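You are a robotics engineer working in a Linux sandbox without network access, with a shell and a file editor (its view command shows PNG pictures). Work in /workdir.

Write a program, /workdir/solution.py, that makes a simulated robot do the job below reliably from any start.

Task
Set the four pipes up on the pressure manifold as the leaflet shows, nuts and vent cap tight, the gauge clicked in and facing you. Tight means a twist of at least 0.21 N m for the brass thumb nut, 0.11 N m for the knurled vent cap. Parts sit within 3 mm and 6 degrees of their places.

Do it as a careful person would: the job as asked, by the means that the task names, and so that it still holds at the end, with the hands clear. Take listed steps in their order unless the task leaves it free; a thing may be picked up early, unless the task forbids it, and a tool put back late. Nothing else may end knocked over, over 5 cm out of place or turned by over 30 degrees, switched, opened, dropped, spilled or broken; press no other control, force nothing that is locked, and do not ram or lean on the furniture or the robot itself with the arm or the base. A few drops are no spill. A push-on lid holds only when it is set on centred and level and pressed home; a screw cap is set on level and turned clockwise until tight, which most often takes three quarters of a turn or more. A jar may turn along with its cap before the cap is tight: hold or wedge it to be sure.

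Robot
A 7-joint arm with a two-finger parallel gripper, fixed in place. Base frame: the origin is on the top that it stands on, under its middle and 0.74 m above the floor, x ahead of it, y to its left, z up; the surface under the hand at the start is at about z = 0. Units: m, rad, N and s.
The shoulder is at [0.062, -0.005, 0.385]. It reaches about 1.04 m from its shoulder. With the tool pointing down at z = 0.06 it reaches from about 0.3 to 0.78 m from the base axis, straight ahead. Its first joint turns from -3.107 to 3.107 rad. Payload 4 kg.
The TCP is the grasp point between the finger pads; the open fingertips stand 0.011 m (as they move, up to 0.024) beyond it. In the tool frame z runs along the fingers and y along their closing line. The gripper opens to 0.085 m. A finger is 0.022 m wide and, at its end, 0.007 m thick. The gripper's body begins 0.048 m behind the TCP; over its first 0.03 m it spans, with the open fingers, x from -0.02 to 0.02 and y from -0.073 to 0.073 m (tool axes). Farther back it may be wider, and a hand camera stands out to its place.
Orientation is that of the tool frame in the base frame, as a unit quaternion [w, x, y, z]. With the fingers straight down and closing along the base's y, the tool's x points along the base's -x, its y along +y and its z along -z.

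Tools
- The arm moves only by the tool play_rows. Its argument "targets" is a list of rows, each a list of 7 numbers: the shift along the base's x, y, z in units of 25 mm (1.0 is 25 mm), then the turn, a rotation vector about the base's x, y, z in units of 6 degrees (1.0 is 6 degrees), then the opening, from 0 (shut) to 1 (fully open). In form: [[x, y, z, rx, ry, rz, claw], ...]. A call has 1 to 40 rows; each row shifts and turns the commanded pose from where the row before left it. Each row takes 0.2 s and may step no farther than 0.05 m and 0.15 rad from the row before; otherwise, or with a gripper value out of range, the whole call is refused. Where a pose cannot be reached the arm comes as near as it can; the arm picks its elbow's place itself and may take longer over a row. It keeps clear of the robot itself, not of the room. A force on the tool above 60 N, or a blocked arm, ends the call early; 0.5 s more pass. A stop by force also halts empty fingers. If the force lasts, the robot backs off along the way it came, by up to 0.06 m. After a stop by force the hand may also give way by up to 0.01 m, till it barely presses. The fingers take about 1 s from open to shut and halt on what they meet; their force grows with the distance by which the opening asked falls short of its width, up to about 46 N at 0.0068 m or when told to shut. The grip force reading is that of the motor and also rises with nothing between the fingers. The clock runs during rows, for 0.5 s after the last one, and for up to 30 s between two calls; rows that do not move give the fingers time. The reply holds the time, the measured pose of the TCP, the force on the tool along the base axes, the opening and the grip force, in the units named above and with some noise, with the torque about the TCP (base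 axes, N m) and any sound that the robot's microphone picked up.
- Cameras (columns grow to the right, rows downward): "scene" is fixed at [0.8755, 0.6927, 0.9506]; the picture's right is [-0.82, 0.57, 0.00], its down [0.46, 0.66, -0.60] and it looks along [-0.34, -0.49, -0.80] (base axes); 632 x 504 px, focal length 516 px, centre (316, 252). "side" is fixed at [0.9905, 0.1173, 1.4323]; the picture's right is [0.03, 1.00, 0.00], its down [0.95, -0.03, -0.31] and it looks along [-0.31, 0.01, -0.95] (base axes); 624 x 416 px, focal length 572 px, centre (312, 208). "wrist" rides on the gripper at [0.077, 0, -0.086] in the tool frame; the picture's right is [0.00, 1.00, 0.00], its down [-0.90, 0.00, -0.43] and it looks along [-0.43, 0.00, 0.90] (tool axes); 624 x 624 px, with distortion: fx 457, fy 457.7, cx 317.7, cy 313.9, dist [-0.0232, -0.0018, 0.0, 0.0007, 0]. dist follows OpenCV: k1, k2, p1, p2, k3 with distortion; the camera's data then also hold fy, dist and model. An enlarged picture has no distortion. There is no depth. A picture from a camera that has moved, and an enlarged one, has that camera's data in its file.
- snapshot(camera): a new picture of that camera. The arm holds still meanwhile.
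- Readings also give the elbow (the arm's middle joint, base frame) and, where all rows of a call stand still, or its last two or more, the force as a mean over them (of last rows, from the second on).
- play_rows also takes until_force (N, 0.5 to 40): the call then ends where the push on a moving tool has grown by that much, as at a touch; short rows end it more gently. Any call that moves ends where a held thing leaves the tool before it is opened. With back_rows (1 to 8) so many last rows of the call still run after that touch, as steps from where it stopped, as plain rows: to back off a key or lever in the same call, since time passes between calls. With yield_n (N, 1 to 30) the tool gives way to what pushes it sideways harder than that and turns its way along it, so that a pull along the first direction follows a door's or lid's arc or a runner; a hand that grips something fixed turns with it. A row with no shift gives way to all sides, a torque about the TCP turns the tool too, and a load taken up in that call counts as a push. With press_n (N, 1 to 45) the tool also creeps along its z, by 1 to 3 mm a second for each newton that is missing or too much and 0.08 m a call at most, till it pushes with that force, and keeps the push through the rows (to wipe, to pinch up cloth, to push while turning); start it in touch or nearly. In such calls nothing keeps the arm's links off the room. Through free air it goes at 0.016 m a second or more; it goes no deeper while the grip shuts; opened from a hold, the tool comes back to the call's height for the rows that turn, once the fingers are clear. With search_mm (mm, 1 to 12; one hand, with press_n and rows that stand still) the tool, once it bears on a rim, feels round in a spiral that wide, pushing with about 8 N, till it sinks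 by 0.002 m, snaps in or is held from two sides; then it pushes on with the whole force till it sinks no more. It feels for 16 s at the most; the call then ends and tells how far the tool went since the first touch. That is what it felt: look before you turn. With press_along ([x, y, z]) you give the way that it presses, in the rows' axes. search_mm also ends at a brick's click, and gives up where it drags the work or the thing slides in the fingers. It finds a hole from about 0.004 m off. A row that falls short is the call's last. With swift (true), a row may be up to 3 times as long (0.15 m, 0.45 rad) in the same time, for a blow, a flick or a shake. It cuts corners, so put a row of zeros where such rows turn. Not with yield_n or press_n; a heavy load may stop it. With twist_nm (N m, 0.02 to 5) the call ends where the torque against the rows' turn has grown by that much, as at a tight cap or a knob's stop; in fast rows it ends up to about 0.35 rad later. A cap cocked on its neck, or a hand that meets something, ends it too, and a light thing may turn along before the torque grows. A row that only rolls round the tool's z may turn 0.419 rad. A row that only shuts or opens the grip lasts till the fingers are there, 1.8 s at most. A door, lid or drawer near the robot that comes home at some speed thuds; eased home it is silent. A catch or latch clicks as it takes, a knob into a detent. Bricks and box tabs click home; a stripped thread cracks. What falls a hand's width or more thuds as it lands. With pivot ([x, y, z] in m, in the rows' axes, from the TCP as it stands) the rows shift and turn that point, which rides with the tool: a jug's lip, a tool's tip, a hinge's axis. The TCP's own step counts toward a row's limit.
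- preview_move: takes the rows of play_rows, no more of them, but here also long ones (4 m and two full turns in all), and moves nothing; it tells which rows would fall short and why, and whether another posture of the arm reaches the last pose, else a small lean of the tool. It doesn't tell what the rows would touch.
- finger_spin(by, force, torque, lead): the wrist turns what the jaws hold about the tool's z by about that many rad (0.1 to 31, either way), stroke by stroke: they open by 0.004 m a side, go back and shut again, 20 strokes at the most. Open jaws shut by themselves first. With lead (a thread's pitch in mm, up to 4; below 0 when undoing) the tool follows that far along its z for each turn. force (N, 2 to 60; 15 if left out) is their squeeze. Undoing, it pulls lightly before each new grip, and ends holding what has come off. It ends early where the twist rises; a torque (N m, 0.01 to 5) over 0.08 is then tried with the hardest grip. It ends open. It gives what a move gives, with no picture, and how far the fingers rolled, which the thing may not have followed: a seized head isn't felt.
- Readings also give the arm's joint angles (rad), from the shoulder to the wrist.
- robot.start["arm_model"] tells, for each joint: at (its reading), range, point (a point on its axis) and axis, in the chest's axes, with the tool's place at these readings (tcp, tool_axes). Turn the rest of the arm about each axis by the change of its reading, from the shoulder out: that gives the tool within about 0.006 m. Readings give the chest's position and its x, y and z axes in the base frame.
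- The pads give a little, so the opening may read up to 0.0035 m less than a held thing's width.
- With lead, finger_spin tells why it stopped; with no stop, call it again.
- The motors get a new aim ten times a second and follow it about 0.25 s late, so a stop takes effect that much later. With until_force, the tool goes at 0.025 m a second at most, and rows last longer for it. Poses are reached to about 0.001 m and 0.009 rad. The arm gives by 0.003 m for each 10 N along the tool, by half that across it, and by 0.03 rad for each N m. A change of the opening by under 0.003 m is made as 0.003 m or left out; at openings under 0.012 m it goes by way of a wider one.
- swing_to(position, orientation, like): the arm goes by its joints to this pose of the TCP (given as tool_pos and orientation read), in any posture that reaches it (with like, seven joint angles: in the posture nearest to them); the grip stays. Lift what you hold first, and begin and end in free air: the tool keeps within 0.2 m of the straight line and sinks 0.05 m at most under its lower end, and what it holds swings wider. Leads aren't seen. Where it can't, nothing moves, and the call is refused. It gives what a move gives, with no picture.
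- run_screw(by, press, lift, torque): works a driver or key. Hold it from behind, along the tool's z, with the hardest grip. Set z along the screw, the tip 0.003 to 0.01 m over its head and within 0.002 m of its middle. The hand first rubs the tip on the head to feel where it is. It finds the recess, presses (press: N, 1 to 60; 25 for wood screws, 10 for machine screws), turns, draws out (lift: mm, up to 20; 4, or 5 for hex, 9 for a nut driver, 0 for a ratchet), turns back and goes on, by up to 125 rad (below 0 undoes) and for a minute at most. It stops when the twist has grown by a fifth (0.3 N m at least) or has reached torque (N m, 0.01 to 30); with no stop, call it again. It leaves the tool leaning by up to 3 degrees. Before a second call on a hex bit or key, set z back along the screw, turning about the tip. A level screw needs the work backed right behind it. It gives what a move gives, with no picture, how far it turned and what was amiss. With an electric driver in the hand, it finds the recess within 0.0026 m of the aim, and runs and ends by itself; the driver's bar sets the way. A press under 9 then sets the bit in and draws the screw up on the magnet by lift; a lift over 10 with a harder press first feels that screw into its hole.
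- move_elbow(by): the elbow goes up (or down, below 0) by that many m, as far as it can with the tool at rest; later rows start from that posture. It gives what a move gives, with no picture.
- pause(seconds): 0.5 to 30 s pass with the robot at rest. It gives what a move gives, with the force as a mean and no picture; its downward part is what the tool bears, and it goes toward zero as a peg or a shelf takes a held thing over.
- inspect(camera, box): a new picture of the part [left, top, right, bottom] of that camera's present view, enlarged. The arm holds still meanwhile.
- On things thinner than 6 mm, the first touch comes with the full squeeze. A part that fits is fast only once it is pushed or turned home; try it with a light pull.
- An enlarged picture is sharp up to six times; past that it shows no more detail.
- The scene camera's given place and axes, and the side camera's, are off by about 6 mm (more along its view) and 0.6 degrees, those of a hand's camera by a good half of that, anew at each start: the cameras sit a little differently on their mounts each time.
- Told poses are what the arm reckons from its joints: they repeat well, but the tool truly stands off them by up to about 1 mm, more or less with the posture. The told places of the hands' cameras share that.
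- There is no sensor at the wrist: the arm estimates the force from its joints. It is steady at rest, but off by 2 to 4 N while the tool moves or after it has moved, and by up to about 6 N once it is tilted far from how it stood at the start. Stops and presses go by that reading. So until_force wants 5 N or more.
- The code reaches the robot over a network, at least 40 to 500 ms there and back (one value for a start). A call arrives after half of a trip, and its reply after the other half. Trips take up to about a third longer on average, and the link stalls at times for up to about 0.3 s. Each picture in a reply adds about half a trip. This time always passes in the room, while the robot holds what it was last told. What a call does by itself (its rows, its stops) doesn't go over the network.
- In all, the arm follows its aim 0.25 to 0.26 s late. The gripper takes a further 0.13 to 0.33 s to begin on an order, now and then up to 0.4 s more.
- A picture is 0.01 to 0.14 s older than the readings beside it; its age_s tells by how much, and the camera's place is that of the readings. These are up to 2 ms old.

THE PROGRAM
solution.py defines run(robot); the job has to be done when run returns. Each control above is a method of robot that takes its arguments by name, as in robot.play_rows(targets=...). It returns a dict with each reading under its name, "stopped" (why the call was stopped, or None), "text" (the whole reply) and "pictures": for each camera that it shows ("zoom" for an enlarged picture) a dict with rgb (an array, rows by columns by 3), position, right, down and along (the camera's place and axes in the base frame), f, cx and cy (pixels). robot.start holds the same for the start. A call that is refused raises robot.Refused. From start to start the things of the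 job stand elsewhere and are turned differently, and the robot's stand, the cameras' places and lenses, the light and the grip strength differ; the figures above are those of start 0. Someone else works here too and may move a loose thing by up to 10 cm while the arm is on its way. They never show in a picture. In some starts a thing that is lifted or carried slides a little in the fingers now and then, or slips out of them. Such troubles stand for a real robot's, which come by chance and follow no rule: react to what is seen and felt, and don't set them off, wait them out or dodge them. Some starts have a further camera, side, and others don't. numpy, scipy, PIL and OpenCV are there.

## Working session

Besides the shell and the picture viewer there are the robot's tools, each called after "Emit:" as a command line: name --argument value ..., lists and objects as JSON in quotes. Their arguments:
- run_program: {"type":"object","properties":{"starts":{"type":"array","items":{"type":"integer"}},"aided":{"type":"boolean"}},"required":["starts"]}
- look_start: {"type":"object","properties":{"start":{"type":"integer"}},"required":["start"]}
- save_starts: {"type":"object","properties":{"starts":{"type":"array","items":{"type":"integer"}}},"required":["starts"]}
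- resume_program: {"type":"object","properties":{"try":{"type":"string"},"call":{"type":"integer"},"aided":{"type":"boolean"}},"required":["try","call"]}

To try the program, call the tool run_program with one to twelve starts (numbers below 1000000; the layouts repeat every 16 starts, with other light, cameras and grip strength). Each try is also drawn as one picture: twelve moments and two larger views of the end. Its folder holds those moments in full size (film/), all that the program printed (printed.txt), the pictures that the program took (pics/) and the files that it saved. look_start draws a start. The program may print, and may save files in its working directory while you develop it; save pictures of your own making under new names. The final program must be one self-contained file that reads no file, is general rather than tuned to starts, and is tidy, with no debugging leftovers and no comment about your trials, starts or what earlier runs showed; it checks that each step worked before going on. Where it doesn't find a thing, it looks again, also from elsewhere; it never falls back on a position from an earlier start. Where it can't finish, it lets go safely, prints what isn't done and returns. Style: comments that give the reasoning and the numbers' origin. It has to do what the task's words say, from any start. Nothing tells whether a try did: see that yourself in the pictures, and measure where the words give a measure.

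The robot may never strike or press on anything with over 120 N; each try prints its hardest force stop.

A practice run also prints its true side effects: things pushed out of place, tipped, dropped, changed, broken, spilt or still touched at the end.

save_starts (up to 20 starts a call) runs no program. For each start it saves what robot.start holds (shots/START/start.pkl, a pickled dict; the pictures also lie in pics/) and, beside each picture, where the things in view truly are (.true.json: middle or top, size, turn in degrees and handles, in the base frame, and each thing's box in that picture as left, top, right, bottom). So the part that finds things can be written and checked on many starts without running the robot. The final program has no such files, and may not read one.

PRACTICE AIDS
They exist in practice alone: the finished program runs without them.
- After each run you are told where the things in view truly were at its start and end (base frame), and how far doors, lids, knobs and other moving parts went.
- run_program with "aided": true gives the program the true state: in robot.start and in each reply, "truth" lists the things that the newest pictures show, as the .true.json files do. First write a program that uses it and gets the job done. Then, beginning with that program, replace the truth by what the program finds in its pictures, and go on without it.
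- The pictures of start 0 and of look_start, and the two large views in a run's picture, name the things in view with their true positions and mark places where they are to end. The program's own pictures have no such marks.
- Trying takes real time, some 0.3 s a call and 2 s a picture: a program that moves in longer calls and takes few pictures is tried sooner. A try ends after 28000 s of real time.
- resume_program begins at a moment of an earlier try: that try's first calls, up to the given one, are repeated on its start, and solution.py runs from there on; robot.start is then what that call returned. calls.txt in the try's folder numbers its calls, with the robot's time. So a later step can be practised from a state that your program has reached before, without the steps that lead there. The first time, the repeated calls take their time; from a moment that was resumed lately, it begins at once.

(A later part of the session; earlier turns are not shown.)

```bash
cd /workdir; for s in 0 1 4 5 6 10 12; do echo "=== $s"; awk '/== yoke/{f=1} f' runs/038_start$s/dev.txt | grep -v "track manifold" | cut -c1-200 | head -75; done | head -330
```

```text
=== 0
[717 1055s] == yoke (real 1931 cpu 94 rss 338)
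[727 1066s] examined nut [534.0, 412.0, 7.2] tilt 1.0 err [0.0, -0.0, -0.8] tilt 0
[727 1066s]   plan nut lean 1 gap 7.0 > lean 0 goal
[738 1085s]   in hand nut w 29.3 moved [0.6, -0.2, 0.2] [0.0, -0.0, -0.0] sup 0.81
[742 1092s]   in hand nut w 29.3 moved [-0.6, 0.2, -0.5] [0.0, 0.7, -0.0] sup 0.87
[752 1104s]   sight nut ([0.4, 6.7], 'sup 0.88', 'err [-0.2, -0.6, -0.9] tilt 0')
[805 1250s]   sight nut ([0.4, 1.4], 'sup 0.87', 'err [-0.3, -0.2, -1.2] tilt 0')
[806 1250s]   sight nut ([0.4, 1.4], 'sup 0.87', 'err [-0.3, -0.2, -1.2] tilt 0')
[806 1250s]   confirm nut aside 1.2 over 3.4 turned 0.8 sup 0.76 err [-0.7, 0.7, 0.8] tilt 0
[806 1250s] == left nut (real 2555 cpu 98 rss 338)
[815 1262s] examined nut [530.2, 544.7, 14.5] tilt 0.1 err [0.2, -0.3, -1.5] tilt 0
[815 1262s]   plan nut lean 15 gap 7.0 > lean 15 goal
[827 1281s]   in hand nut w 29.6 moved [-0.2, -0.4, -0.6] [-0.0, -0.4, -0.0] sup 0.81
[831 1287s]   in hand nut w 29.6 moved [-0.4, 0.0, -0.4] [-0.0, 0.2, -0.0] sup 0.78
[838 1296s]   STOP row 8: force F [-0.5, 1.1, -0.1]
[845 1305s]   sight nut ([0.6, 7.1], 'sup 0.85', 'err [-0.5, -0.3, -0.5] tilt 0')
[896 1460s]   sight nut ([0.6, 0.2], 'sup 0.87', 'err [0.0, -0.5, -1.4] tilt 0')
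[900 1464s]   sight nut ([0.5, 1.3], 'sup 0.87', 'err [-0.2, -0.6, -1.3] tilt 0')
[919 1532s]   STOP row 27: twist F [-0.4, 0.3, -0.8]
[920 1534s]    stroke 1.82 T [0.15, 0.15, -0.01] F [-0.4, 0.3, -0.8] w 29.3 z 168.5
[923 1541s]   STOP row 5: twist F [-1.1, -1.0, -0.5]
[924 1542s]    stroke 0.27 T [0.13, 0.07, 0.03] F [-1.1, -1.0, -0.5] w 28.9 z 168.0
[927 1547s]   STOP row 7: twist F [0.2, -0.3, -0.5]
[928 1548s]    stroke 0.34 T [0.1, 0.19, 0.0] F [0.2, -0.3, -0.5] w 29.3 z 168.2
[931 1553s]   STOP row 3: twist F [0.0, -0.5, 0.9]
[932 1554s]    stroke 0.06 T [0.03, 0.25, 0.04] F [0.0, -0.5, 0.9] w 30.0 z 167.4
[937 1557s]   sight nut ([0.4, -0.8], 'sup 0.86', 'err [-0.3, -0.7, -1.4] tilt 0')
[942 1564s]   STOP row 3: twist F [1.3, 0.0, 0.4]
[943 1566s]    stroke 0.07 T [0.06, 0.24, -0.02] F [1.3, 0.0, 0.4] w 30.0 z 168.4
[946 1570s]   STOP row 3: twist F [0.7, -0.2, 0.0]
[947 1571s]    stroke 0.05 T [0.1, 0.21, -0.04] F [0.7, -0.2, 0.0] w 30.0 z 168.7
[952 1574s]   sight nut ([0.5, -0.7], 'sup 0.87', 'err [-0.3, -0.7, -1.3] tilt 0')
[956 1578s]   sight nut ([0.7, 1.1], 'sup 0.88', 'err [-0.2, -0.2, -0.5] tilt 0')
[971 1625s]   STOP row 7: twist F [1.3, 0.5, 0.1]
[972 1626s]    stroke 0.38 T [0.03, 0.43, -0.12] F [1.3, 0.5, 0.1] w 28.9 z 168.0
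[976 1633s]   STOP row 7: twist F [1.2, -0.4, 0.0]
[977 1634s]    stroke 0.38 T [0.21, 0.11, -0.13] F [1.2, -0.4, 0.0] w 29.6 z 168.1
[980 1638s]   STOP row 3: twist F [2.6, 2.2, -1.4]
[981 1639s]    stroke 0.06 T [0.05, 0.3, -0.26] F [2.6, 2.2, -1.4] w 30.0 z 168.1
[984 1643s]   STOP row 3: twist F [2.7, 0.7, -0.7]
[985 1644s]    stroke 0.08 T [-0.12, 0.54, -0.15] F [2.7, 0.7, -0.7] w 29.6 z 167.8
[990 1648s]   sight nut ([0.2, -1.0], 'sup 0.87', 'err [0.2, -0.8, -1.6] tilt 0')
[991 1648s]   sight nut ([0.2, -0.9], 'sup 0.86', 'err [0.2, -0.8, -1.5] tilt 0')
[991 1648s]   confirm nut aside 1.6 over 2.4 turned 0.4 sup 0.69 err [-1.0, 0.1, 1.8] tilt 0
[991 1648s] == right nut, and both nuts tight (real 4058 cpu 105 rss 338)
[1000 1659s] examined cap [539.9, 599.1, 17.1] tilt 0.3 
[1000 1659s]   plan cap lean 15 gap 7.0 > lean 15 goal
[1012 1681s]   in hand cap w 27.2 moved [0.9, 0.5, -1.3] [0.0, 0.6, -0.0] sup 0.82
[1016 1692s]   in hand cap w 27.2 moved [-0.1, -0.5, 0.1] [-0.0, 0.3, 0.0] sup 0.84
[1027 1709s]   sight cap ([0.7, 2.5], 'sup 0.71', '')
[1089 1860s]   STOP row 12: twist F [1.5, 1.6, -0.3]
[1090 1862s]    stroke 0.67 T [-0.07, 0.3, -0.18] F [1.5, 1.6, -0.3] w 27.2 z 55.0
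[1093 1866s]   STOP row 3: twist F [1.7, 1.2, -0.3]
[1094 1867s]    stroke 0.07 T [-0.15, 0.42, -0.12] F [1.7, 1.2, -0.3] w 26.8 z 54.5
[1097 1871s]   STOP row 3: twist F [0.8, 0.2, 0.3]
[1098 1872s]    stroke 0.07 T [0.01, 0.15, 0.02] F [0.8, 0.2, 0.3] w 26.8 z 55.3
[1104 1881s]   sight cap ([1.3, -0.6], 'sup 0.77', '')
[1105 1881s]   sight cap ([1.3, -0.6], 'sup 0.77', '')
[1105 1881s]   confirm cap aside 1.3 over -0.6 turned 0.2 sup 0.77 
[1105 1881s] == vent cap (real 4933 cpu 110 rss 338)
[1113 1889s] examined gauge [394.9, 602.8, 17.4] tilt 90.0 
[1113 1889s]   plan gauge lean 15 gap 7.0 > lean 15 station [486.0, -107.0, 18.0] tilt 90
[1122 1906s]   in hand gauge w 48.1 moved [-0.6, -0.6, 0.4] [0.0, 0.1, 0.1] sup 0.62
[1128 1922s]   in hand gauge w 48.1 moved [0.5, 0.4, -0.5] [-0.1, -0.0, 0.2] sup 0.64
[1142 1938s] examined gauge [504.3, -76.6, 17.1] tilt 90.1 
[1142 1938s]   plan gauge lean 45 gap 7.0 > lean 45 station [423.0, 586.0, 12.0] tilt 0
[1152 1959s]   in hand gauge w 48.1 moved [0.5, -0.0, -0.3] [-0.0, -0.0, 0.0] sup 0.95
[1157 1974s]   in hand gauge w 48.1 moved [0.2, -0.1, 0.1] [0.1, 0.0, -0.1] sup 0.94
[1177 1996s]   track yoke tray [0.3, 0.9] -0.13 sup 0.81
[1177 1996s] examined gauge [423.5, 585.8, 47.5] tilt 0.5 
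[1177 1996s]   plan gauge lean 0 gap 7.0 > lean 0 goal
[1187 2011s]   in hand gauge w 47.7 moved [-0.2, -0.1, 0.5] [0.3, 0.1, -0.0] sup 0.74
[1192 2023s]   in hand gauge w 47.7 moved [-0.6, 0.2, -0.2] [-0.1, 0.1, 0.0] sup 0.78
[1200 2034s]   STOP row 9: force F [0.1, -0.7, -0.9]
[1200 2034s]   SOUND [('heard', 'snap')]
=== 1
[708 1093s] == yoke (real 1833 cpu 98 rss 337)
[717 1103s] examined nut [619.6, 100.6, 7.9] tilt 0.5 err [0.6, 0.6, -0.1] tilt 0
[717 1103s]   plan nut lean 0 gap 7.0 > lean 0 goal
[729 1122s]   in hand nut w 29.9 moved [0.2, -0.2, 0.0] [-0.1, 0.2, 0.0] sup 0.82
[733 1128s]   in hand nut w 29.9 moved [0.0, -0.4, 0.3] [-0.0, 0.4, 0.0] sup 0.80
[738 1135s]   STOP row 8: force F [-1.2, 0.9, 0.6]
[745 1144s]   sight nut ([0.4, 6.9], 'sup 0.88', 'err [0.8, 0.2, -0.7] tilt 0')
[798 1302s]   sight nut ([0.4, 1.0], 'sup 0.86', 'err [0.6, 0.2, -1.6] tilt 0')
[799 1302s]   sight nut ([0.4, 0.9], 'sup 0.87', 'err [0.6, 0.2, -1.7] tilt 0')
[799 1302s]   confirm nut aside 1.2 over 4.0 turned 0.6 sup 0.75 err [0.7, 1.8, 1.4] tilt 0
[799 1302s] == left nut (real 2753 cpu 102 rss 337)
[807 1314s] examined nut [506.1, 352.9, 15.4] tilt 1.9 err [0.1, 0.9, -0.6] tilt 0
[807 1314s]   plan nut lean 2 gap 7.0 > lean 0 goal
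[816 1330s]   in hand nut w 29.9 moved [-0.2, -0.1, -0.2] [0.1, -1.0, 0.0] sup 0.80
[820 1336s]   in hand nut w 29.9 moved [-0.2, -0.2, -0.1] [-0.0, 0.1, -0.0] sup 0.80
[823 1341s]   STOP row 8: force F [1.6, 3.0, 2.3]
[830 1350s]   sight nut ([0.6, 7.3], 'sup 0.87', 'err [0.3, 0.7, -0.3] tilt 0')
[886 1519s]   sight nut ([0.6, 1.1], 'sup 0.86', 'err [0.1, 0.6, -0.5] tilt 0')
[890 1523s]   sight nut ([0.4, 0.9], 'sup 0.86', 'err [0.6, 0.3, -1.7] tilt 0')
[910 1599s]   STOP row 12: twist F [1.7, 3.2, 0.2]
[911 1600s]    stroke 0.76 T [-0.42, 0.32, 0.13] F [1.7, 3.2, 0.2] w 29.3 z 168.3
[914 1606s]   STOP row 3: twist F [2.5, 1.8, 0.9]
[915 1607s]    stroke 0.14 T [-0.35, 0.42, 0.04] F [2.5, 1.8, 0.9] w 29.9 z 168.1
[918 1611s]   STOP row 3: twist F [2.6, 0.5, 1.2]
[919 1612s]    stroke 0.08 T [-0.03, 0.4, -0.05] F [2.6, 0.5, 1.2] w 29.7 z 168.1
[924 1616s]   sight nut ([0.3, -0.4], 'sup 0.86', 'err [0.6, 0.4, -1.0] tilt 0')
[928 1620s]   sight nut ([0.6, 1.0], 'sup 0.86', 'err [0.3, 0.6, -0.5] tilt 0')
[944 1674s]   STOP row 13: twist F [2.0, 1.7, 1.9]
[945 1675s]    stroke 0.84 T [-0.1, 0.53, -0.16] F [2.0, 1.7, 1.9] w 28.8 z 167.7
[948 1682s]   STOP row 9: twist F [1.4, 0.5, 0.5]
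[949 1683s]    stroke 0.48 T [-0.2, 0.15, -0.14] F [1.4, 0.5, 0.5] w 29.3 z 168.0
[952 1687s]   STOP row 2: twist F [1.5, 1.4, 0.1]
[953 1688s]    stroke 0.01 T [-0.23, 0.05, -0.08] F [1.5, 1.4, 0.1] w 29.3 z 168.2
[956 1692s]   STOP row 2: twist F [2.2, 0.9, 0.5]
[957 1694s]    stroke 0.01 T [-0.26, 0.55, -0.13] F [2.2, 0.9, 0.5] w 29.7 z 168.0
[963 1699s]   sight nut ([0.9, 0.2], 'sup 0.87', 'err [-0.1, 0.6, -0.4] tilt 0')
[964 1699s]   sight nut ([0.8, 0.2], 'sup 0.87', 'err [0.0, 0.6, -0.4] tilt 0')
[964 1699s]   confirm nut aside 1.8 over 2.4 turned 0.3 sup 0.74 err [-0.5, 1.5, 1.9] tilt 0
[964 1699s] == right nut, and both nuts tight (real 4388 cpu 110 rss 337)
[973 1710s] examined cap [444.1, 414.1, 18.1] tilt 0.3 
[973 1710s]   plan cap lean 15 gap 7.0 > lean 15 goal
[986 1730s]   in hand cap w 27.5 moved [0.7, -0.6, -0.3] [0.0, 0.7, -0.0] sup 0.83
[990 1738s]   in hand cap w 27.5 moved [0.3, -0.3, -0.5] [0.0, -0.0, -0.0] sup 0.79
[997 1748s]   STOP row 8: force F [4.0, 3.8, 2.2]
[1004 1760s]   sight cap ([0.7, 2.7], 'sup 0.79', '')
[1026 1820s]   STOP row 7: twist F [4.0, 2.7, 0.4]
[1027 1821s]    stroke 0.44 T [-0.43, 0.59, 0.13] F [4.0, 2.7, 0.4] w 27.3 z 54.7
[1048 1882s]   STOP row 5: twist F [2.2, 1.5, 1.4]
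[1049 1883s]    stroke 0.29 T [-0.31, 0.27, 0.04] F [2.2, 1.5, 1.4] w 27.9 z 54.3
[1056 1906s]   STOP row 26: twist F [2.9, 4.6, -0.3]
[1057 1907s]    stroke 1.8 T [-0.37, 0.5, 0.35] F [2.9, 4.6, -0.3] w 27.9 z 54.5
[1060 1913s]   STOP row 2: twist F [3.3, 5.0, 0.6]
[1061 1915s]    stroke 0.0 T [-0.46, 0.3, 0.01] F [3.3, 5.0, 0.6] w 27.3 z 54.5
[1064 1919s]   STOP row 2: twist F [4.0, 1.5, 1.5]
[1065 1920s]    stroke 0.02 T [-0.13, 0.54, -0.08] F [4.0, 1.5, 1.5] w 27.3 z 54.3
[1071 1928s]   sight cap ([1.0, -0.7], 'sup 0.76', '')
[1072 1928s]   sight cap ([1.0, -0.7], 'sup 0.77', '')
[1072 1928s]   confirm cap aside 1.0 over -0.7 turned 0.1 sup 0.77 
[1072 1928s] == vent cap (real 5174 cpu 114 rss 337)
[1081 1938s] examined gauge [549.8, 235.7, 9.4] tilt 90.0 
[1081 1938s]   plan gauge lean 15 gap 7.0 > lean 15 station [405.0, -282.0, 18.0] tilt 90
[1090 1958s]   in hand gauge w 48.0 moved [0.0, -0.5, -0.1] [-0.1, 0.2, 0.1] sup 0.72
[1095 1972s]   in hand gauge w 48.0 moved [0.2, 0.9, 0.3] [0.1, -1.1, 0.2] sup 0.58
[1108 1987s] examined gauge [436.5, -263.7, 17.4] tilt 90.0 
[1108 1987s]   plan gauge lean 30 gap 7.0 > lean 60 station [400.0, 393.0, 12.0] tilt 0
[1118 2005s]   in hand gauge w 48.0 moved [0.5, 0.0, 0.1] [0.1, 0.2, 0.0] sup 0.85
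[1123 2019s]   in hand gauge w 48.0 moved [0.2, -0.2, -0.6] [-0.1, 1.2, 0.0] sup 0.92
[1131 2027s]   STOP row 6: force F [2.6, 2.3, -0.3]
[1132 2033s]   STOP row 3: it sank and bears again, or is held from two sides F [2.0, 2.5, 2.0]
[1144 2049s]   track yoke tray [-0.2, 1.3] -0.2 sup 0.72
[1144 2049s] examined gauge [400.0, 392.8, 47.5] tilt 0.8 
[1144 2049s]   plan gauge lean 1 gap 7.0 > lean 0 goal
[1155 2066s]   in hand gauge w 48.0 moved [0.3, -0.2, 0.0] [0.7, -0.1, -0.1] sup 0.73
[1159 2077s]   in hand gauge w 48.0 moved [-0.1, -0.2, 0.0] [0.1, -0.0, -0.0] sup 0.73
[1162 2081s]   STOP row 10: force F [0.3, 1.1, 1.0]
=== 4
[850 1208s] == yoke (real 1891 cpu 127 rss 471)
[858 1216s] examined nut [540.5, 497.0, 16.0] tilt 1.5 err [0.5, 0.0, 0.0] tilt 0
[858 1216s]   plan nut lean 2 gap 7.0 > lean 0 goal
[870 1233s]   in hand nut w 30.0 moved [-0.1, 0.4, -0.1] [-0.0, -1.2, -0.0] sup 0.85
[874 1241s]   in hand nut w 29.6 moved [0.0, -0.2, -0.8] [-0.0, -0.1, -0.0] sup 0.81
[881 1249s]   STOP row 8: force F [0.0, 1.4, 1.8]
[890 1260s]   sight nut ([0.7, 7.3], 'sup 0.90', 'err [0.9, -0.0, 0.4] tilt 0')
[931 1390s]   STOP row 16: twist F [2.1, 0.1, 2.7]
[932 1391s]    stroke 2.13 T [-0.09, 0.5, 0.18] F [2.1, 0.1, 2.7] w 28.9 z 168.5
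[938 1399s]   sight nut ([0.3, 3.0], 'sup 0.89', 'err [0.6, 0.5, 1.1] tilt 0')
[959 1452s]   sight nut ([0.4, 0.8], 'sup 0.85', 'err [0.7, 0.2, 0.9] tilt 0')
[960 1452s]   sight nut ([0.4, 0.8], 'sup 0.86', 'err [0.7, 0.2, 0.8] tilt 0')
[960 1452s]   confirm nut aside 1.2 over 3.8 turned 0.7 sup 0.71 err [0.1, 1.6, 3.9] tilt 0
[960 1452s] == left nut (real 2784 cpu 131 rss 471)
[968 1464s] examined nut [335.1, 534.5, 8.8] tilt 1.8 err [0.1, 0.5, 0.8] tilt 0
[968 1464s]   plan nut lean 2 gap 7.0 > lean 0 goal
[982 1485s]   in hand nut w 30.0 moved [0.2, 0.1, -0.0] [-0.0, 1.7, 0.0] sup 0.89
[986 1491s]   in hand nut w 30.0 moved [0.0, 0.2, -0.3] [-0.1, 0.1, 0.0] sup 0.86
[993 1500s]   STOP row 8: force F [1.3, 1.8, 2.5]
[1002 1511s]   sight nut ([0.6, 7.7], 'sup 0.88', 'err [0.5, -0.1, 0.7] tilt 0')
[1057 1673s]   sight nut ([0.6, 1.3], 'sup 0.88', 'err [0.5, -0.1, 0.3] tilt 0')
[1061 1677s]   sight nut ([0.2, 0.4], 'sup 0.86', 'err [0.7, 0.1, 0.5] tilt 0')
[1067 1692s]   STOP row 32: twist F [1.7, 1.2, 1.3]
[1068 1694s]    stroke 2.18 T [-0.02, 0.1, 0.17] F [1.7, 1.2, 1.3] w 29.3 z 167.9
[1071 1701s]   STOP row 3: twist F [1.1, 2.8, 2.4]
[1072 1702s]    stroke 0.09 T [-0.34, 0.47, -0.15] F [1.1, 2.8, 2.4] w 28.9 z 168.7
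[1075 1705s]   STOP row 3: twist F [1.0, 0.3, 1.8]
[1076 1706s]    stroke 0.08 T [-0.06, 0.16, -0.08] F [1.0, 0.3, 1.8] w 28.9 z 168.5
[1081 1710s]   sight nut ([0.3, 0.2], 'sup 0.87', 'err [0.6, 0.1, 0.2] tilt 0')
[1085 1714s]   sight nut ([0.7, 1.2], 'sup 0.87', 'err [0.9, 0.1, 0.2] tilt 0')
[1094 1745s]   STOP row 28: twist F [-0.3, 1.7, 2.0]
[1095 1746s]    stroke 1.9 T [0.15, 0.15, -0.11] F [-0.3, 1.7, 2.0] w 29.3 z 168.8
[1098 1754s]   STOP row 7: twist F [0.3, 0.4, 1.2]
[1099 1755s]    stroke 0.32 T [-0.16, 0.26, -0.03] F [0.3, 0.4, 1.2] w 29.3 z 169.2
[1103 1760s]   STOP row 2: twist F [1.4, 3.1, 1.2]
[1104 1761s]    stroke 0.03 T [-0.3, 0.25, -0.29] F [1.4, 3.1, 1.2] w 30.0 z 169.0
[1107 1766s]   STOP row 6: twist F [0.4, 0.8, -0.1]
[1108 1767s]    stroke 0.32 T [0.0, 0.32, -0.11] F [0.4, 0.8, -0.1] w 29.3 z 168.2
[1112 1774s]   STOP row 6: twist F [1.2, 0.4, 3.0]
[1113 1775s]    stroke 0.29 T [-0.08, 0.4, -0.12] F [1.2, 0.4, 3.0] w 29.3 z 169.4
[1116 1779s]   STOP row 2: twist F [0.6, -0.7, 1.8]
[1117 1780s]    stroke 0.04 T [-0.09, 0.23, -0.11] F [0.6, -0.7, 1.8] w 30.0 z 169.2
[1123 1784s]   sight nut ([0.8, 0.4], 'sup 0.89', 'err [0.8, 0.2, 0.4] tilt 0')
[1124 1784s]   sight nut ([0.8, 0.4], 'sup 0.90', 'err [0.8, 0.2, 0.4] tilt 0')
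[1124 1784s]   confirm nut aside 1.7 over 2.3 turned 0.6 sup 0.81 err [-0.0, 0.8, 2.4] tilt 0
[1124 1784s] == right nut, and both nuts tight (real 3992 cpu 139 rss 471)
[1132 1794s] examined cap [458.7, 570.3, 18.8] tilt 0.4 
[1132 1794s]   plan cap lean 15 gap 7.0 > lean 15 goal
[1143 1812s]   in hand cap w 27.6 moved [1.4, 0.1, -1.0] [-0.1, 0.4, 0.0] sup 0.81
[1147 1822s]   in hand cap w 27.6 moved [0.3, 0.0, -0.7] [0.0, 0.4, -0.0] sup 0.75
[1151 1827s]   STOP row 8: force F [4.5, 2.1, 4.3]
[1158 1838s]   sight cap ([0.3, 2.8], 'sup 0.57', '')
[1186 1909s]   STOP row 10: twist F [-1.6, 3.7, 2.4]
[1187 1910s]    stroke 0.64 T [-0.13, -0.02, 0.22] F [-1.6, 3.7, 2.4] w 27.6 z 55.0
[1190 1916s]   STOP row 10: twist F [0.4, 2.6, 2.5]
[1191 1917s]    stroke 0.59 T [-0.08, 0.06, 0.25] F [0.4, 2.6, 2.5] w 27.2 z 55.5
[1194 1923s]   STOP row 7: twist F [-0.8, 1.3, 1.3]
[1195 1924s]    stroke 0.42 T [-0.14, 0.08, 0.12] F [-0.8, 1.3, 1.3] w 27.6 z 55.1
[1209 1955s]   STOP row 4: twist F [0.3, 2.7, 3.1]
[1210 1956s]    stroke 0.16 T [0.15, 0.09, -0.1] F [0.3, 2.7, 3.1] w 27.6 z 55.8
[1213 1961s]   STOP row 6: twist F [-0.1, 2.4, 2.5]
[1214 1963s]    stroke 0.36 T [-0.03, 0.07, 0.17] F [-0.1, 2.4, 2.5] w 27.9 z 55.2
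[1229 2002s]   STOP row 6: twist F [-0.7, 3.2, 3.6]
[1230 2003s]    stroke 0.34 T [-0.06, 0.07, 0.14] F [-0.7, 3.2, 3.6] w 27.6 z 56.3
[1233 2010s]   STOP row 10: twist F [0.4, 2.6, 2.4]
[1234 2011s]    stroke 0.57 T [0.03, 0.13, 0.16] F [0.4, 2.6, 2.4] w 27.2 z 55.4
[1237 2019s]   STOP row 20: twist F [-1.5, 2.8, 1.4]
[1238 2020s]    stroke 1.38 T [-0.01, 0.02, 0.09] F [-1.5, 2.8, 1.4] w 27.2 z 54.5
[1241 2026s]   STOP row 4: twist F [0.6, 2.6, 2.6]
[1242 2027s]    stroke 0.16 T [-0.05, 0.13, -0.09] F [0.6, 2.6, 2.6] w 27.9 z 55.9
[1245 2031s]   STOP row 3: twist F [0.7, 1.1, 1.5]
[1246 2032s]    stroke 0.13 T [0.0, 0.2, -0.01] F [0.7, 1.1, 1.5] w 27.2 z 56.0
[1253 2042s]   sight cap ([1.0, -0.2], 'sup 0.61', '')
[1254 2042s]   sight cap ([1.1, -0.2], 'sup 0.60', '')
[1254 2042s]   confirm cap aside 1.1 over -0.2 turned 0.2 sup 0.60 
=== 5
[738 1020s] == yoke (real 1686 cpu 91 rss 338)
[747 1030s] examined nut [390.1, 189.6, 8.6] tilt 0.7 err [0.1, -0.4, 0.6] tilt 0
[747 1030s]   plan nut lean 15 gap 7.0 > lean 15 goal
[757 1049s]   in hand nut w 30.0 moved [-0.7, 0.2, 0.5] [0.3, 0.7, -0.1] sup 0.84
[759 1064s]   UNWOUND [0.49, 0.32, -0.02, 1.59, 0.01, 0.52, -0.0]
[763 1069s]   in hand nut w 30.0 moved [0.1, -0.0, 0.1] [0.0, -0.7, -0.0] sup 0.51
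[774 1082s]   sight nut ([0.5, 6.8], 'sup 0.88', 'err [0.8, -0.2, -0.2] tilt 0')
[789 1121s]   STOP row 3: twist F [-0.1, 1.1, 0.6]
[790 1122s]    stroke 0.32 T [-0.06, 0.32, -0.04] F [-0.1, 1.1, 0.6] w 29.6 z 168.8
[795 1126s]   sight nut ([0.7, 4.8], 'sup 0.89', 'err [0.8, -0.6, -1.1] tilt 0')
[832 1223s]   sight nut ([0.4, 1.1], 'sup 0.88', 'err [-0.4, -0.3, -0.8] tilt 0')
[833 1223s]   sight nut ([0.4, 1.2], 'sup 0.87', 'err [-0.4, -0.4, -0.8] tilt 0')
[833 1223s]   confirm nut aside 1.1 over 4.3 turned 0.5 sup 0.75 err [-0.9, 1.0, 2.4] tilt 0
[833 1223s] == left nut (real 2319 cpu 95 rss 338)
[842 1234s] examined nut [306.7, 456.2, 16.6] tilt 2.7 err [-0.3, 0.2, 0.6] tilt 0
[842 1234s]   plan nut lean 3 gap 7.0 > lean 0 goal
[851 1248s]   in hand nut w 29.6 moved [-0.2, 0.5, 0.2] [-0.0, -2.2, -0.0] sup 0.88
[855 1254s]   in hand nut w 29.6 moved [-0.1, -0.1, -0.1] [0.0, -0.4, 0.0] sup 0.87
[862 1262s]   STOP row 8: force F [-0.2, -0.4, 1.8]
[869 1271s]   sight nut ([0.5, 6.9], 'sup 0.86', 'err [0.3, -0.5, -0.1] tilt 0')
[921 1421s]   sight nut ([0.7, 0.9], 'sup 0.88', 'err [0.4, -0.4, -0.1] tilt 0')
[925 1425s]   sight nut ([0.4, 1.2], 'sup 0.87', 'err [-0.3, -0.4, -0.7] tilt 0')
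[950 1513s]   STOP row 21: twist F [-0.2, 0.5, -0.1]
[951 1514s]    stroke 1.42 T [-0.05, 0.22, 0.08] F [-0.2, 0.5, -0.1] w 28.9 z 168.6
[954 1522s]   STOP row 9: twist F [-1.1, -0.2, 1.2]
[955 1524s]    stroke 0.55 T [-0.07, 0.26, 0.11] F [-1.1, -0.2, 1.2] w 29.3 z 168.3
[958 1528s]   STOP row 3: twist F [-0.1, -0.5, 1.6]
[959 1529s]    stroke 0.04 T [0.08, -0.01, -0.05] F [-0.1, -0.5, 1.6] w 29.3 z 169.5
[964 1532s]   sight nut ([0.1, -0.5], 'sup 0.87', 'err [-0.2, 0.0, -0.5] tilt 0')
[969 1539s]   STOP row 3: twist F [-2.1, -0.7, 1.1]
[970 1540s]    stroke 0.1 T [0.17, -0.03, 0.13] F [-2.1, -0.7, 1.1] w 29.3 z 168.5
[973 1544s]   STOP row 3: twist F [0.8, 0.3, 1.1]
[974 1545s]    stroke 0.09 T [0.0, 0.2, 0.05] F [0.8, 0.3, 1.1] w 28.9 z 168.6
[979 1548s]   sight nut ([0.1, -0.5], 'sup 0.87', 'err [-0.3, -0.1, -0.5] tilt 0')
[983 1552s]   sight nut ([0.5, 1.7], 'sup 0.88', 'err [0.3, -0.1, 0.7] tilt 0')
[992 1586s]   STOP row 28: twist F [0.4, 0.5, 1.4]
[993 1587s]    stroke 1.86 T [0.01, 0.19, 0.13] F [0.4, 0.5, 1.4] w 29.3 z 169.1
[996 1595s]   STOP row 5: twist F [0.7, 0.7, 1.4]
[997 1596s]    stroke 0.26 T [0.06, 0.28, 0.11] F [0.7, 0.7, 1.4] w 30.0 z 168.3
[1000 1602s]   STOP row 7: twist F [1.1, 0.1, 0.5]
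[1001 1603s]    stroke 0.45 T [-0.15, 0.59, 0.1] F [1.1, 0.1, 0.5] w 28.9 z 168.2
[1004 1610s]   STOP row 12: twist F [1.3, 1.8, 1.9]
[1005 1612s]    stroke 0.69 T [-0.16, 0.25, 0.12] F [1.3, 1.8, 1.9] w 29.3 z 168.3
[1008 1616s]   STOP row 4: twist F [0.0, 3.1, 1.5]
[1009 1618s]    stroke 0.14 T [-0.19, 0.13, -0.05] F [0.0, 3.1, 1.5] w 29.3 z 168.4
[1012 1623s]   STOP row 7: twist F [0.4, 1.2, 1.9]
[1013 1624s]    stroke 0.43 T [0.04, 0.07, -0.09] F [0.4, 1.2, 1.9] w 28.9 z 168.4
[1016 1629s]   STOP row 3: twist F [0.7, -0.2, 2.7]
[1017 1630s]    stroke 0.07 T [0.21, 0.19, -0.26] F [0.7, -0.2, 2.7] w 29.3 z 168.8
[1023 1634s]   sight nut ([0.5, -0.2], 'sup 0.86', 'err [0.4, -0.5, -0.1] tilt 0')
[1028 1642s]   STOP row 3: twist F [1.2, -0.6, 3.1]
[1029 1643s]    stroke 0.08 T [0.35, 0.09, -0.05] F [1.2, -0.6, 3.1] w 28.9 z 168.5
[1032 1646s]   STOP row 3: twist F [-1.3, -0.1, 2.0]
[1033 1648s]    stroke 0.11 T [0.04, -0.12, -0.06] F [-1.3, -0.1, 2.0] w 28.9 z 168.2
[1039 1652s]   sight nut ([0.6, 0.1], 'sup 0.87', 'err [0.5, -0.3, 0.1] tilt 0')
[1040 1652s]   sight nut ([0.6, 0.0], 'sup 0.87', 'err [0.5, -0.4, 0.1] tilt 0')
[1040 1652s]   confirm nut aside 1.5 over 4.6 turned 0.2 sup 0.58 err [-0.7, 0.8, 4.6] tilt 0
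[1040 1652s] == right nut, and both nuts tight (real 4258 cpu 104 rss 338)
[1049 1662s] examined cap [256.6, 412.6, 18.4] tilt 0.2 
[1049 1662s]   plan cap lean 15 gap 7.0 > lean 15 goal
[1063 1682s]   in hand cap w 27.6 moved [1.3, 0.4, -1.0] [0.1, 0.9, -0.0] sup 0.82
[1067 1690s]   in hand cap w 27.6 moved [0.3, -0.3, -0.5] [0.0, 0.1, -0.0] sup 0.76
[1071 1695s]   STOP row 8: force F [1.1, 0.9, 4.8]
[1078 1708s]   sight cap ([0.6, 2.8], 'sup 0.71', '')
[1096 1756s]   STOP row 6: twist F [0.7, 1.7, 2.9]
[1097 1757s]    stroke 0.31 T [0.01, 0.48, -0.12] F [0.7, 1.7, 2.9] w 27.2 z 55.5
[1100 1764s]   STOP row 15: twist F [-0.9, 1.9, 3.3]
[1101 1765s]    stroke 0.97 T [-0.24, 0.25, 0.27] F [-0.9, 1.9, 3.3] w 27.9 z 55.1
[1104 1771s]   STOP row 4: twist F [-0.3, 2.0, 1.6]
[1105 1772s]    stroke 0.22 T [-0.02, 0.36, 0.03] F [-0.3, 2.0, 1.6] w 27.9 z 55.2
[1112 1790s]   STOP row 7: twist F [0.9, 1.7, 1.4]
[1113 1791s]    stroke 0.4 T [-0.24, 0.39, 0.02] F [0.9, 1.7, 1.4] w 27.6 z 55.0
[1116 1798s]   STOP row 15: twist F [-0.6, 2.4, 3.5]
[1117 1799s]    stroke 0.96 T [-0.28, 0.04, 0.23] F [-0.6, 2.4, 3.5] w 27.2 z 55.1
[1120 1809s]   STOP row 17: twist F [-1.4, 2.4, 3.6]
=== 6
[701 982s] == yoke (real 1611 cpu 87 rss 335)
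[710 991s] examined nut [458.4, 233.7, 7.4] tilt 0.1 err [-0.6, -0.3, -0.6] tilt 0
[710 991s]   plan nut lean 0 gap 7.0 > lean 0 goal
[719 1005s]   in hand nut w 29.6 moved [-0.2, 0.3, -0.1] [-0.0, 0.3, 0.0] sup 0.84
[724 1012s]   in hand nut w 29.6 moved [-0.2, 0.5, 0.1] [0.0, -0.5, 0.0] sup 0.88
[728 1017s]   STOP row 8: force F [0.2, 0.6, 2.9]
[734 1025s]   sight nut ([0.4, 6.8], 'sup 0.89', 'err [-0.5, -1.1, -0.7] tilt 0')
[787 1173s]   sight nut ([0.5, 0.9], 'sup 0.86', 'err [-0.6, -1.0, -1.6] tilt 0')
[788 1173s]   sight nut ([0.5, 0.9], 'sup 0.86', 'err [-0.6, -1.0, -1.6] tilt 0')
[788 1173s]   confirm nut aside 1.1 over 4.0 turned 0.7 sup 0.74 err [-0.7, 0.5, 1.5] tilt 0
[788 1173s] == left nut (real 2528 cpu 90 rss 335)
[797 1185s] examined nut [242.6, 321.0, 14.9] tilt 1.8 err [-0.4, -1.0, -1.1] tilt 0
[797 1185s]   plan nut lean 13 gap 7.0 > lean 15 goal
[807 1200s]   in hand nut w 28.9 moved [-0.2, 0.2, -0.5] [0.0, -1.4, -0.0] sup 0.89
[811 1206s]   in hand nut w 28.9 moved [0.5, 0.2, -0.1] [-0.0, -0.0, 0.0] sup 0.79
[815 1211s]   STOP row 8: force F [0.7, 0.4, 3.7]
[823 1221s]   sight nut ([0.8, 7.3], 'sup 0.89', 'err [-0.1, -0.2, -0.2] tilt 0')
[875 1375s]   sight nut ([0.7, 0.0], 'sup 0.88', 'err [-0.0, -0.6, -1.5] tilt 0')
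[880 1380s]   sight nut ([0.2, 1.6], 'sup 0.86', 'err [-0.8, -0.4, -0.9] tilt 0')
[898 1444s]   STOP row 18: twist F [-0.2, 1.7, 0.2]
[899 1446s]    stroke 1.18 T [-0.17, 0.01, 0.26] F [-0.2, 1.7, 0.2] w 29.6 z 168.6
[902 1451s]   STOP row 3: twist F [1.1, 0.9, 1.4]
[903 1452s]    stroke 0.09 T [-0.05, -0.06, 0.2] F [1.1, 0.9, 1.4] w 29.3 z 167.9
[906 1456s]   STOP row 3: twist F [1.6, -0.6, 0.5]
[907 1457s]    stroke 0.12 T [0.22, 0.12, 0.08] F [1.6, -0.6, 0.5] w 29.3 z 168.6
```

View /workdir/runs/038_start0/film.png

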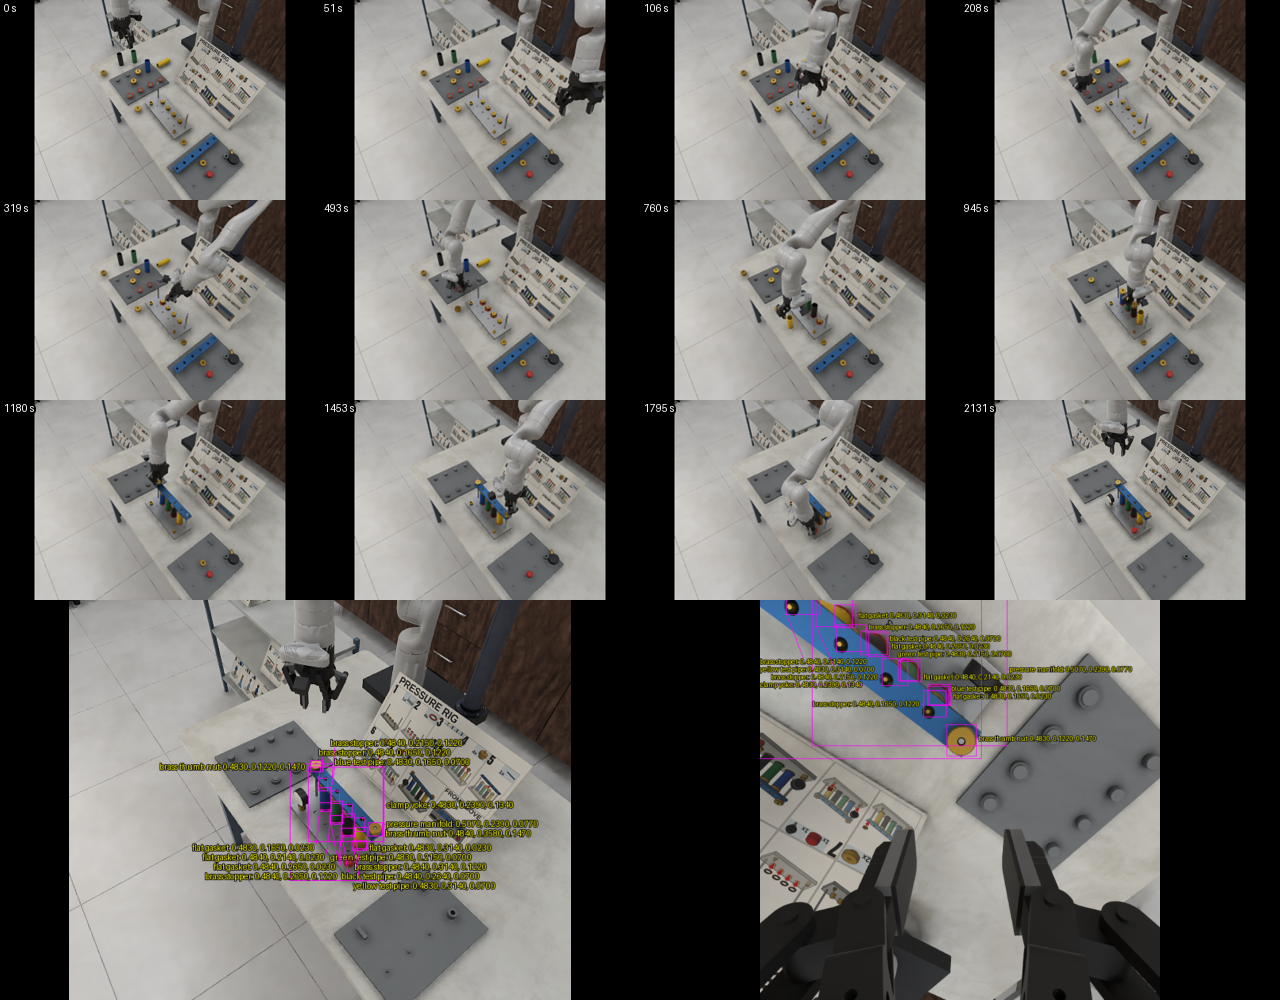

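```bash
cd /workdir; echo "=== 10"; awk '/== vent cap/{f=1} f' runs/038_start10/dev.txt | grep -v "track manifold" | cut -c1-200 | head -40; echo "=== 9"; grep -v "track manifold" runs/038_start9/dev.txt | cut -c1-200 | head -70
```

```text
=== 10
[1201 2046s] == vent cap (real 5282 cpu 113 rss 337)
[1209 2056s] examined gauge [540.1, 509.6, 13.0] tilt 84.6 
[1209 2056s]   plan gauge lean 19 gap 7.0 > lean 15 station [606.0, 37.0, 10.0] tilt 90
[1219 2074s]   in hand gauge w 47.6 moved [-0.1, 0.4, 0.5] [-0.3, 0.3, 0.3] sup 0.79
[1221 2076s]   STOP row 6: the held thing left the tool F [-1.5, 1.6, -0.1]
[1221 2076s] >> gauge: the arm stopped: stopped in row 6: the held thing left the tool; the commanded pose is now the measured one; trying again.
[1221 2076s] RECOVER held gauge w 25.2 tool [547.0, 512.0, 155.0]
[1222 2078s]   SOUND [('heard', 'thud, thud, thud, thud')]
[1228 2087s] reviewed; undone ['gauge']
[1236 2096s]   track yoke tray [0.1, -1.2] -0.14 sup 0.73
[1236 2096s]   NOT THERE gauge [540.4, 511.2, 13.9] 
[1250 2123s] FIND NEAR False gauge [540.4, 511.2, 13.9] tilt 84.7 
[1430 2288s] >> gauge: the gauge is nowhere to be seen; trying again.
[1430 2288s] RECOVER held None w 85.2 tool [-34.0, 714.0, 360.0]
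[1437 2306s] reviewed; undone ['gauge']
[1445 2315s]   NOT THERE gauge [540.4, 511.2, 13.9] 
[1459 2341s] FIND NEAR False gauge [540.4, 511.2, 13.9] tilt 84.7 
[1640 2511s] >> GIVING UP the gauge is nowhere to be seen
=== 9
[119 148s] found 21 True manifold z 0.3
[119 148s]    manifold off 0.8 sup 0.38
[119 148s] == survey (real 271 cpu 45 rss 336)
[128 158s] examined gasket [395.4, -284.6, 21.0] tilt 0.2 err [0.4, 0.4, -1.0] tilt 0
[139 182s]   pushed, opening 52.0
[149 190s]   track gasket tray [-1.8, -3.5] 1.15 sup 0.64
[159 201s] examined gasket [404.6, -317.5, 15.7] tilt 22.3 err [0.6, 0.5, -0.3] tilt 22
[159 201s]   plan gasket lean 11 gap 7.0 > lean 30 goal
[169 217s]   in hand gasket w 5.6 moved [-0.6, 0.3, -0.5] [-0.1, 0.2, -0.0] sup 0.75
[174 228s]   in hand gasket w 5.6 moved [-0.1, 0.0, -0.1] [-0.1, 0.2, -0.0] sup 0.75
[181 234s]   hanging [0.3, 0.2] tilt 2.9 err [-0.1, 1.1, -1.0] tilt 0
[181 234s] == gasket on port 1 (real 412 cpu 52 rss 336)
[190 244s] examined gasket [462.7, -289.1, 21.0] tilt 0.0 err [0.7, 0.9, -1.0] tilt 0
[198 266s]   TRUTH new place flat gasket [622.0, -311.0, 22.0] tilt 0
[198 266s]   TRUTH new place blue test pipe [651.0, -424.0, 53.0] tilt 0
[198 266s]   TRUTH new place brass stopper [536.0, -389.0, 28.0] tilt 0
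[198 266s]   TRUTH new place brass stopper [466.0, -382.0, 28.0] tilt 0
[199 266s]   pushed, opening 52.0
[208 275s]   track gasket tray [14.0, -15.4] -4.87 sup 0.74
[208 275s] examined gasket [493.3, -299.6, 19.3] tilt 36.7 err [0.3, 1.4, -0.7] tilt 37
[208 275s]   plan gasket None
[216 282s] examined stopper [466.9, -381.8, 26.4] tilt 0.3 err [0.9, 0.2, -1.6] tilt 0
[216 282s]   plan stopper lean 0 gap 7.0 > lean 0 station [620.0, 0.0, 0.0] tilt 0
[231 304s]   in hand stopper w 35.6 moved [0.1, -0.1, -0.3] [0.1, 0.0, 0.0] sup 0.92
[235 314s]   in hand stopper w 35.6 moved [0.6, 0.3, 0.3] [0.1, -0.0, -0.0] sup 0.88
[251 332s] examined gasket [493.4, -299.9, 19.7] tilt 36.7 err [0.4, 1.1, -0.3] tilt 37
[251 332s]   plan gasket None
[259 340s] examined stopper [536.4, -388.4, 26.5] tilt 0.3 err [0.4, 0.6, -1.5] tilt 0
[259 340s]   plan stopper lean 0 gap 7.0 > lean 0 station [576.0, -212.0, 0.0] tilt 0
[269 356s]   in hand stopper w 36.0 moved [0.4, -0.2, -0.1] [0.1, -0.2, 0.0] sup 0.93
[273 364s]   in hand stopper w 36.0 moved [-0.3, 0.3, -0.4] [0.1, 0.0, -0.0] sup 0.92
[285 376s] examined gasket [493.3, -299.7, 19.3] tilt 36.6 err [0.3, 1.3, -0.7] tilt 37
[285 376s]   plan gasket None
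[285 376s] >> gasket on port 2: there is no room to grip the gasket; trying again.
[285 376s] RECOVER held None w 84.8 tool [460.0, -355.0, 147.0]
[293 388s] reviewed; undone ['gasket on port 2']
[302 398s] examined gasket [493.3, -299.8, 19.5] tilt 36.7 err [0.3, 1.2, -0.5] tilt 37
[302 398s]   plan gasket None
[302 398s] >> gasket on port 2: there is no room to grip the gasket; trying again.
[302 398s] RECOVER held None w 84.8 tool [478.0, -327.0, 159.0]
[310 410s] reviewed; undone ['gasket on port 2']
[319 420s] examined gasket [493.0, -299.8, 19.1] tilt 36.7 err [0.0, 1.2, -0.9] tilt 37
[319 420s]   plan gasket None
[319 420s] >> gasket on port 2: there is no room to grip the gasket; trying again.
[319 420s] RECOVER held None w 84.8 tool [479.0, -326.0, 159.0]
[326 430s] reviewed; undone ['gasket on port 2']
[335 440s] examined gasket [493.3, -299.8, 19.7] tilt 36.8 err [0.3, 1.2, -0.3] tilt 37
[335 440s]   plan gasket None
[335 440s] >> gasket on port 2: there is no room to grip the gasket; trying again.
[335 440s] RECOVER held None w 84.8 tool [477.0, -327.0, 158.0]
[343 452s] reviewed; undone ['gasket on port 2']
[352 463s] examined gasket [493.2, -299.8, 19.4] tilt 36.7 err [0.2, 1.2, -0.6] tilt 37
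[352 463s]   plan gasket None
[352 463s] >> gasket on port 2: there is no room to grip the gasket; trying again.
[352 463s] RECOVER held None w 84.8 tool [478.0, -327.0, 159.0]
[360 475s] reviewed; undone ['gasket on port 2']
[369 484s] examined gasket [493.3, -299.9, 19.6] tilt 36.7 err [0.3, 1.1, -0.4] tilt 37
[369 484s]   plan gasket None
[369 484s] >> GIVING UP there is no room to grip the gasket
```

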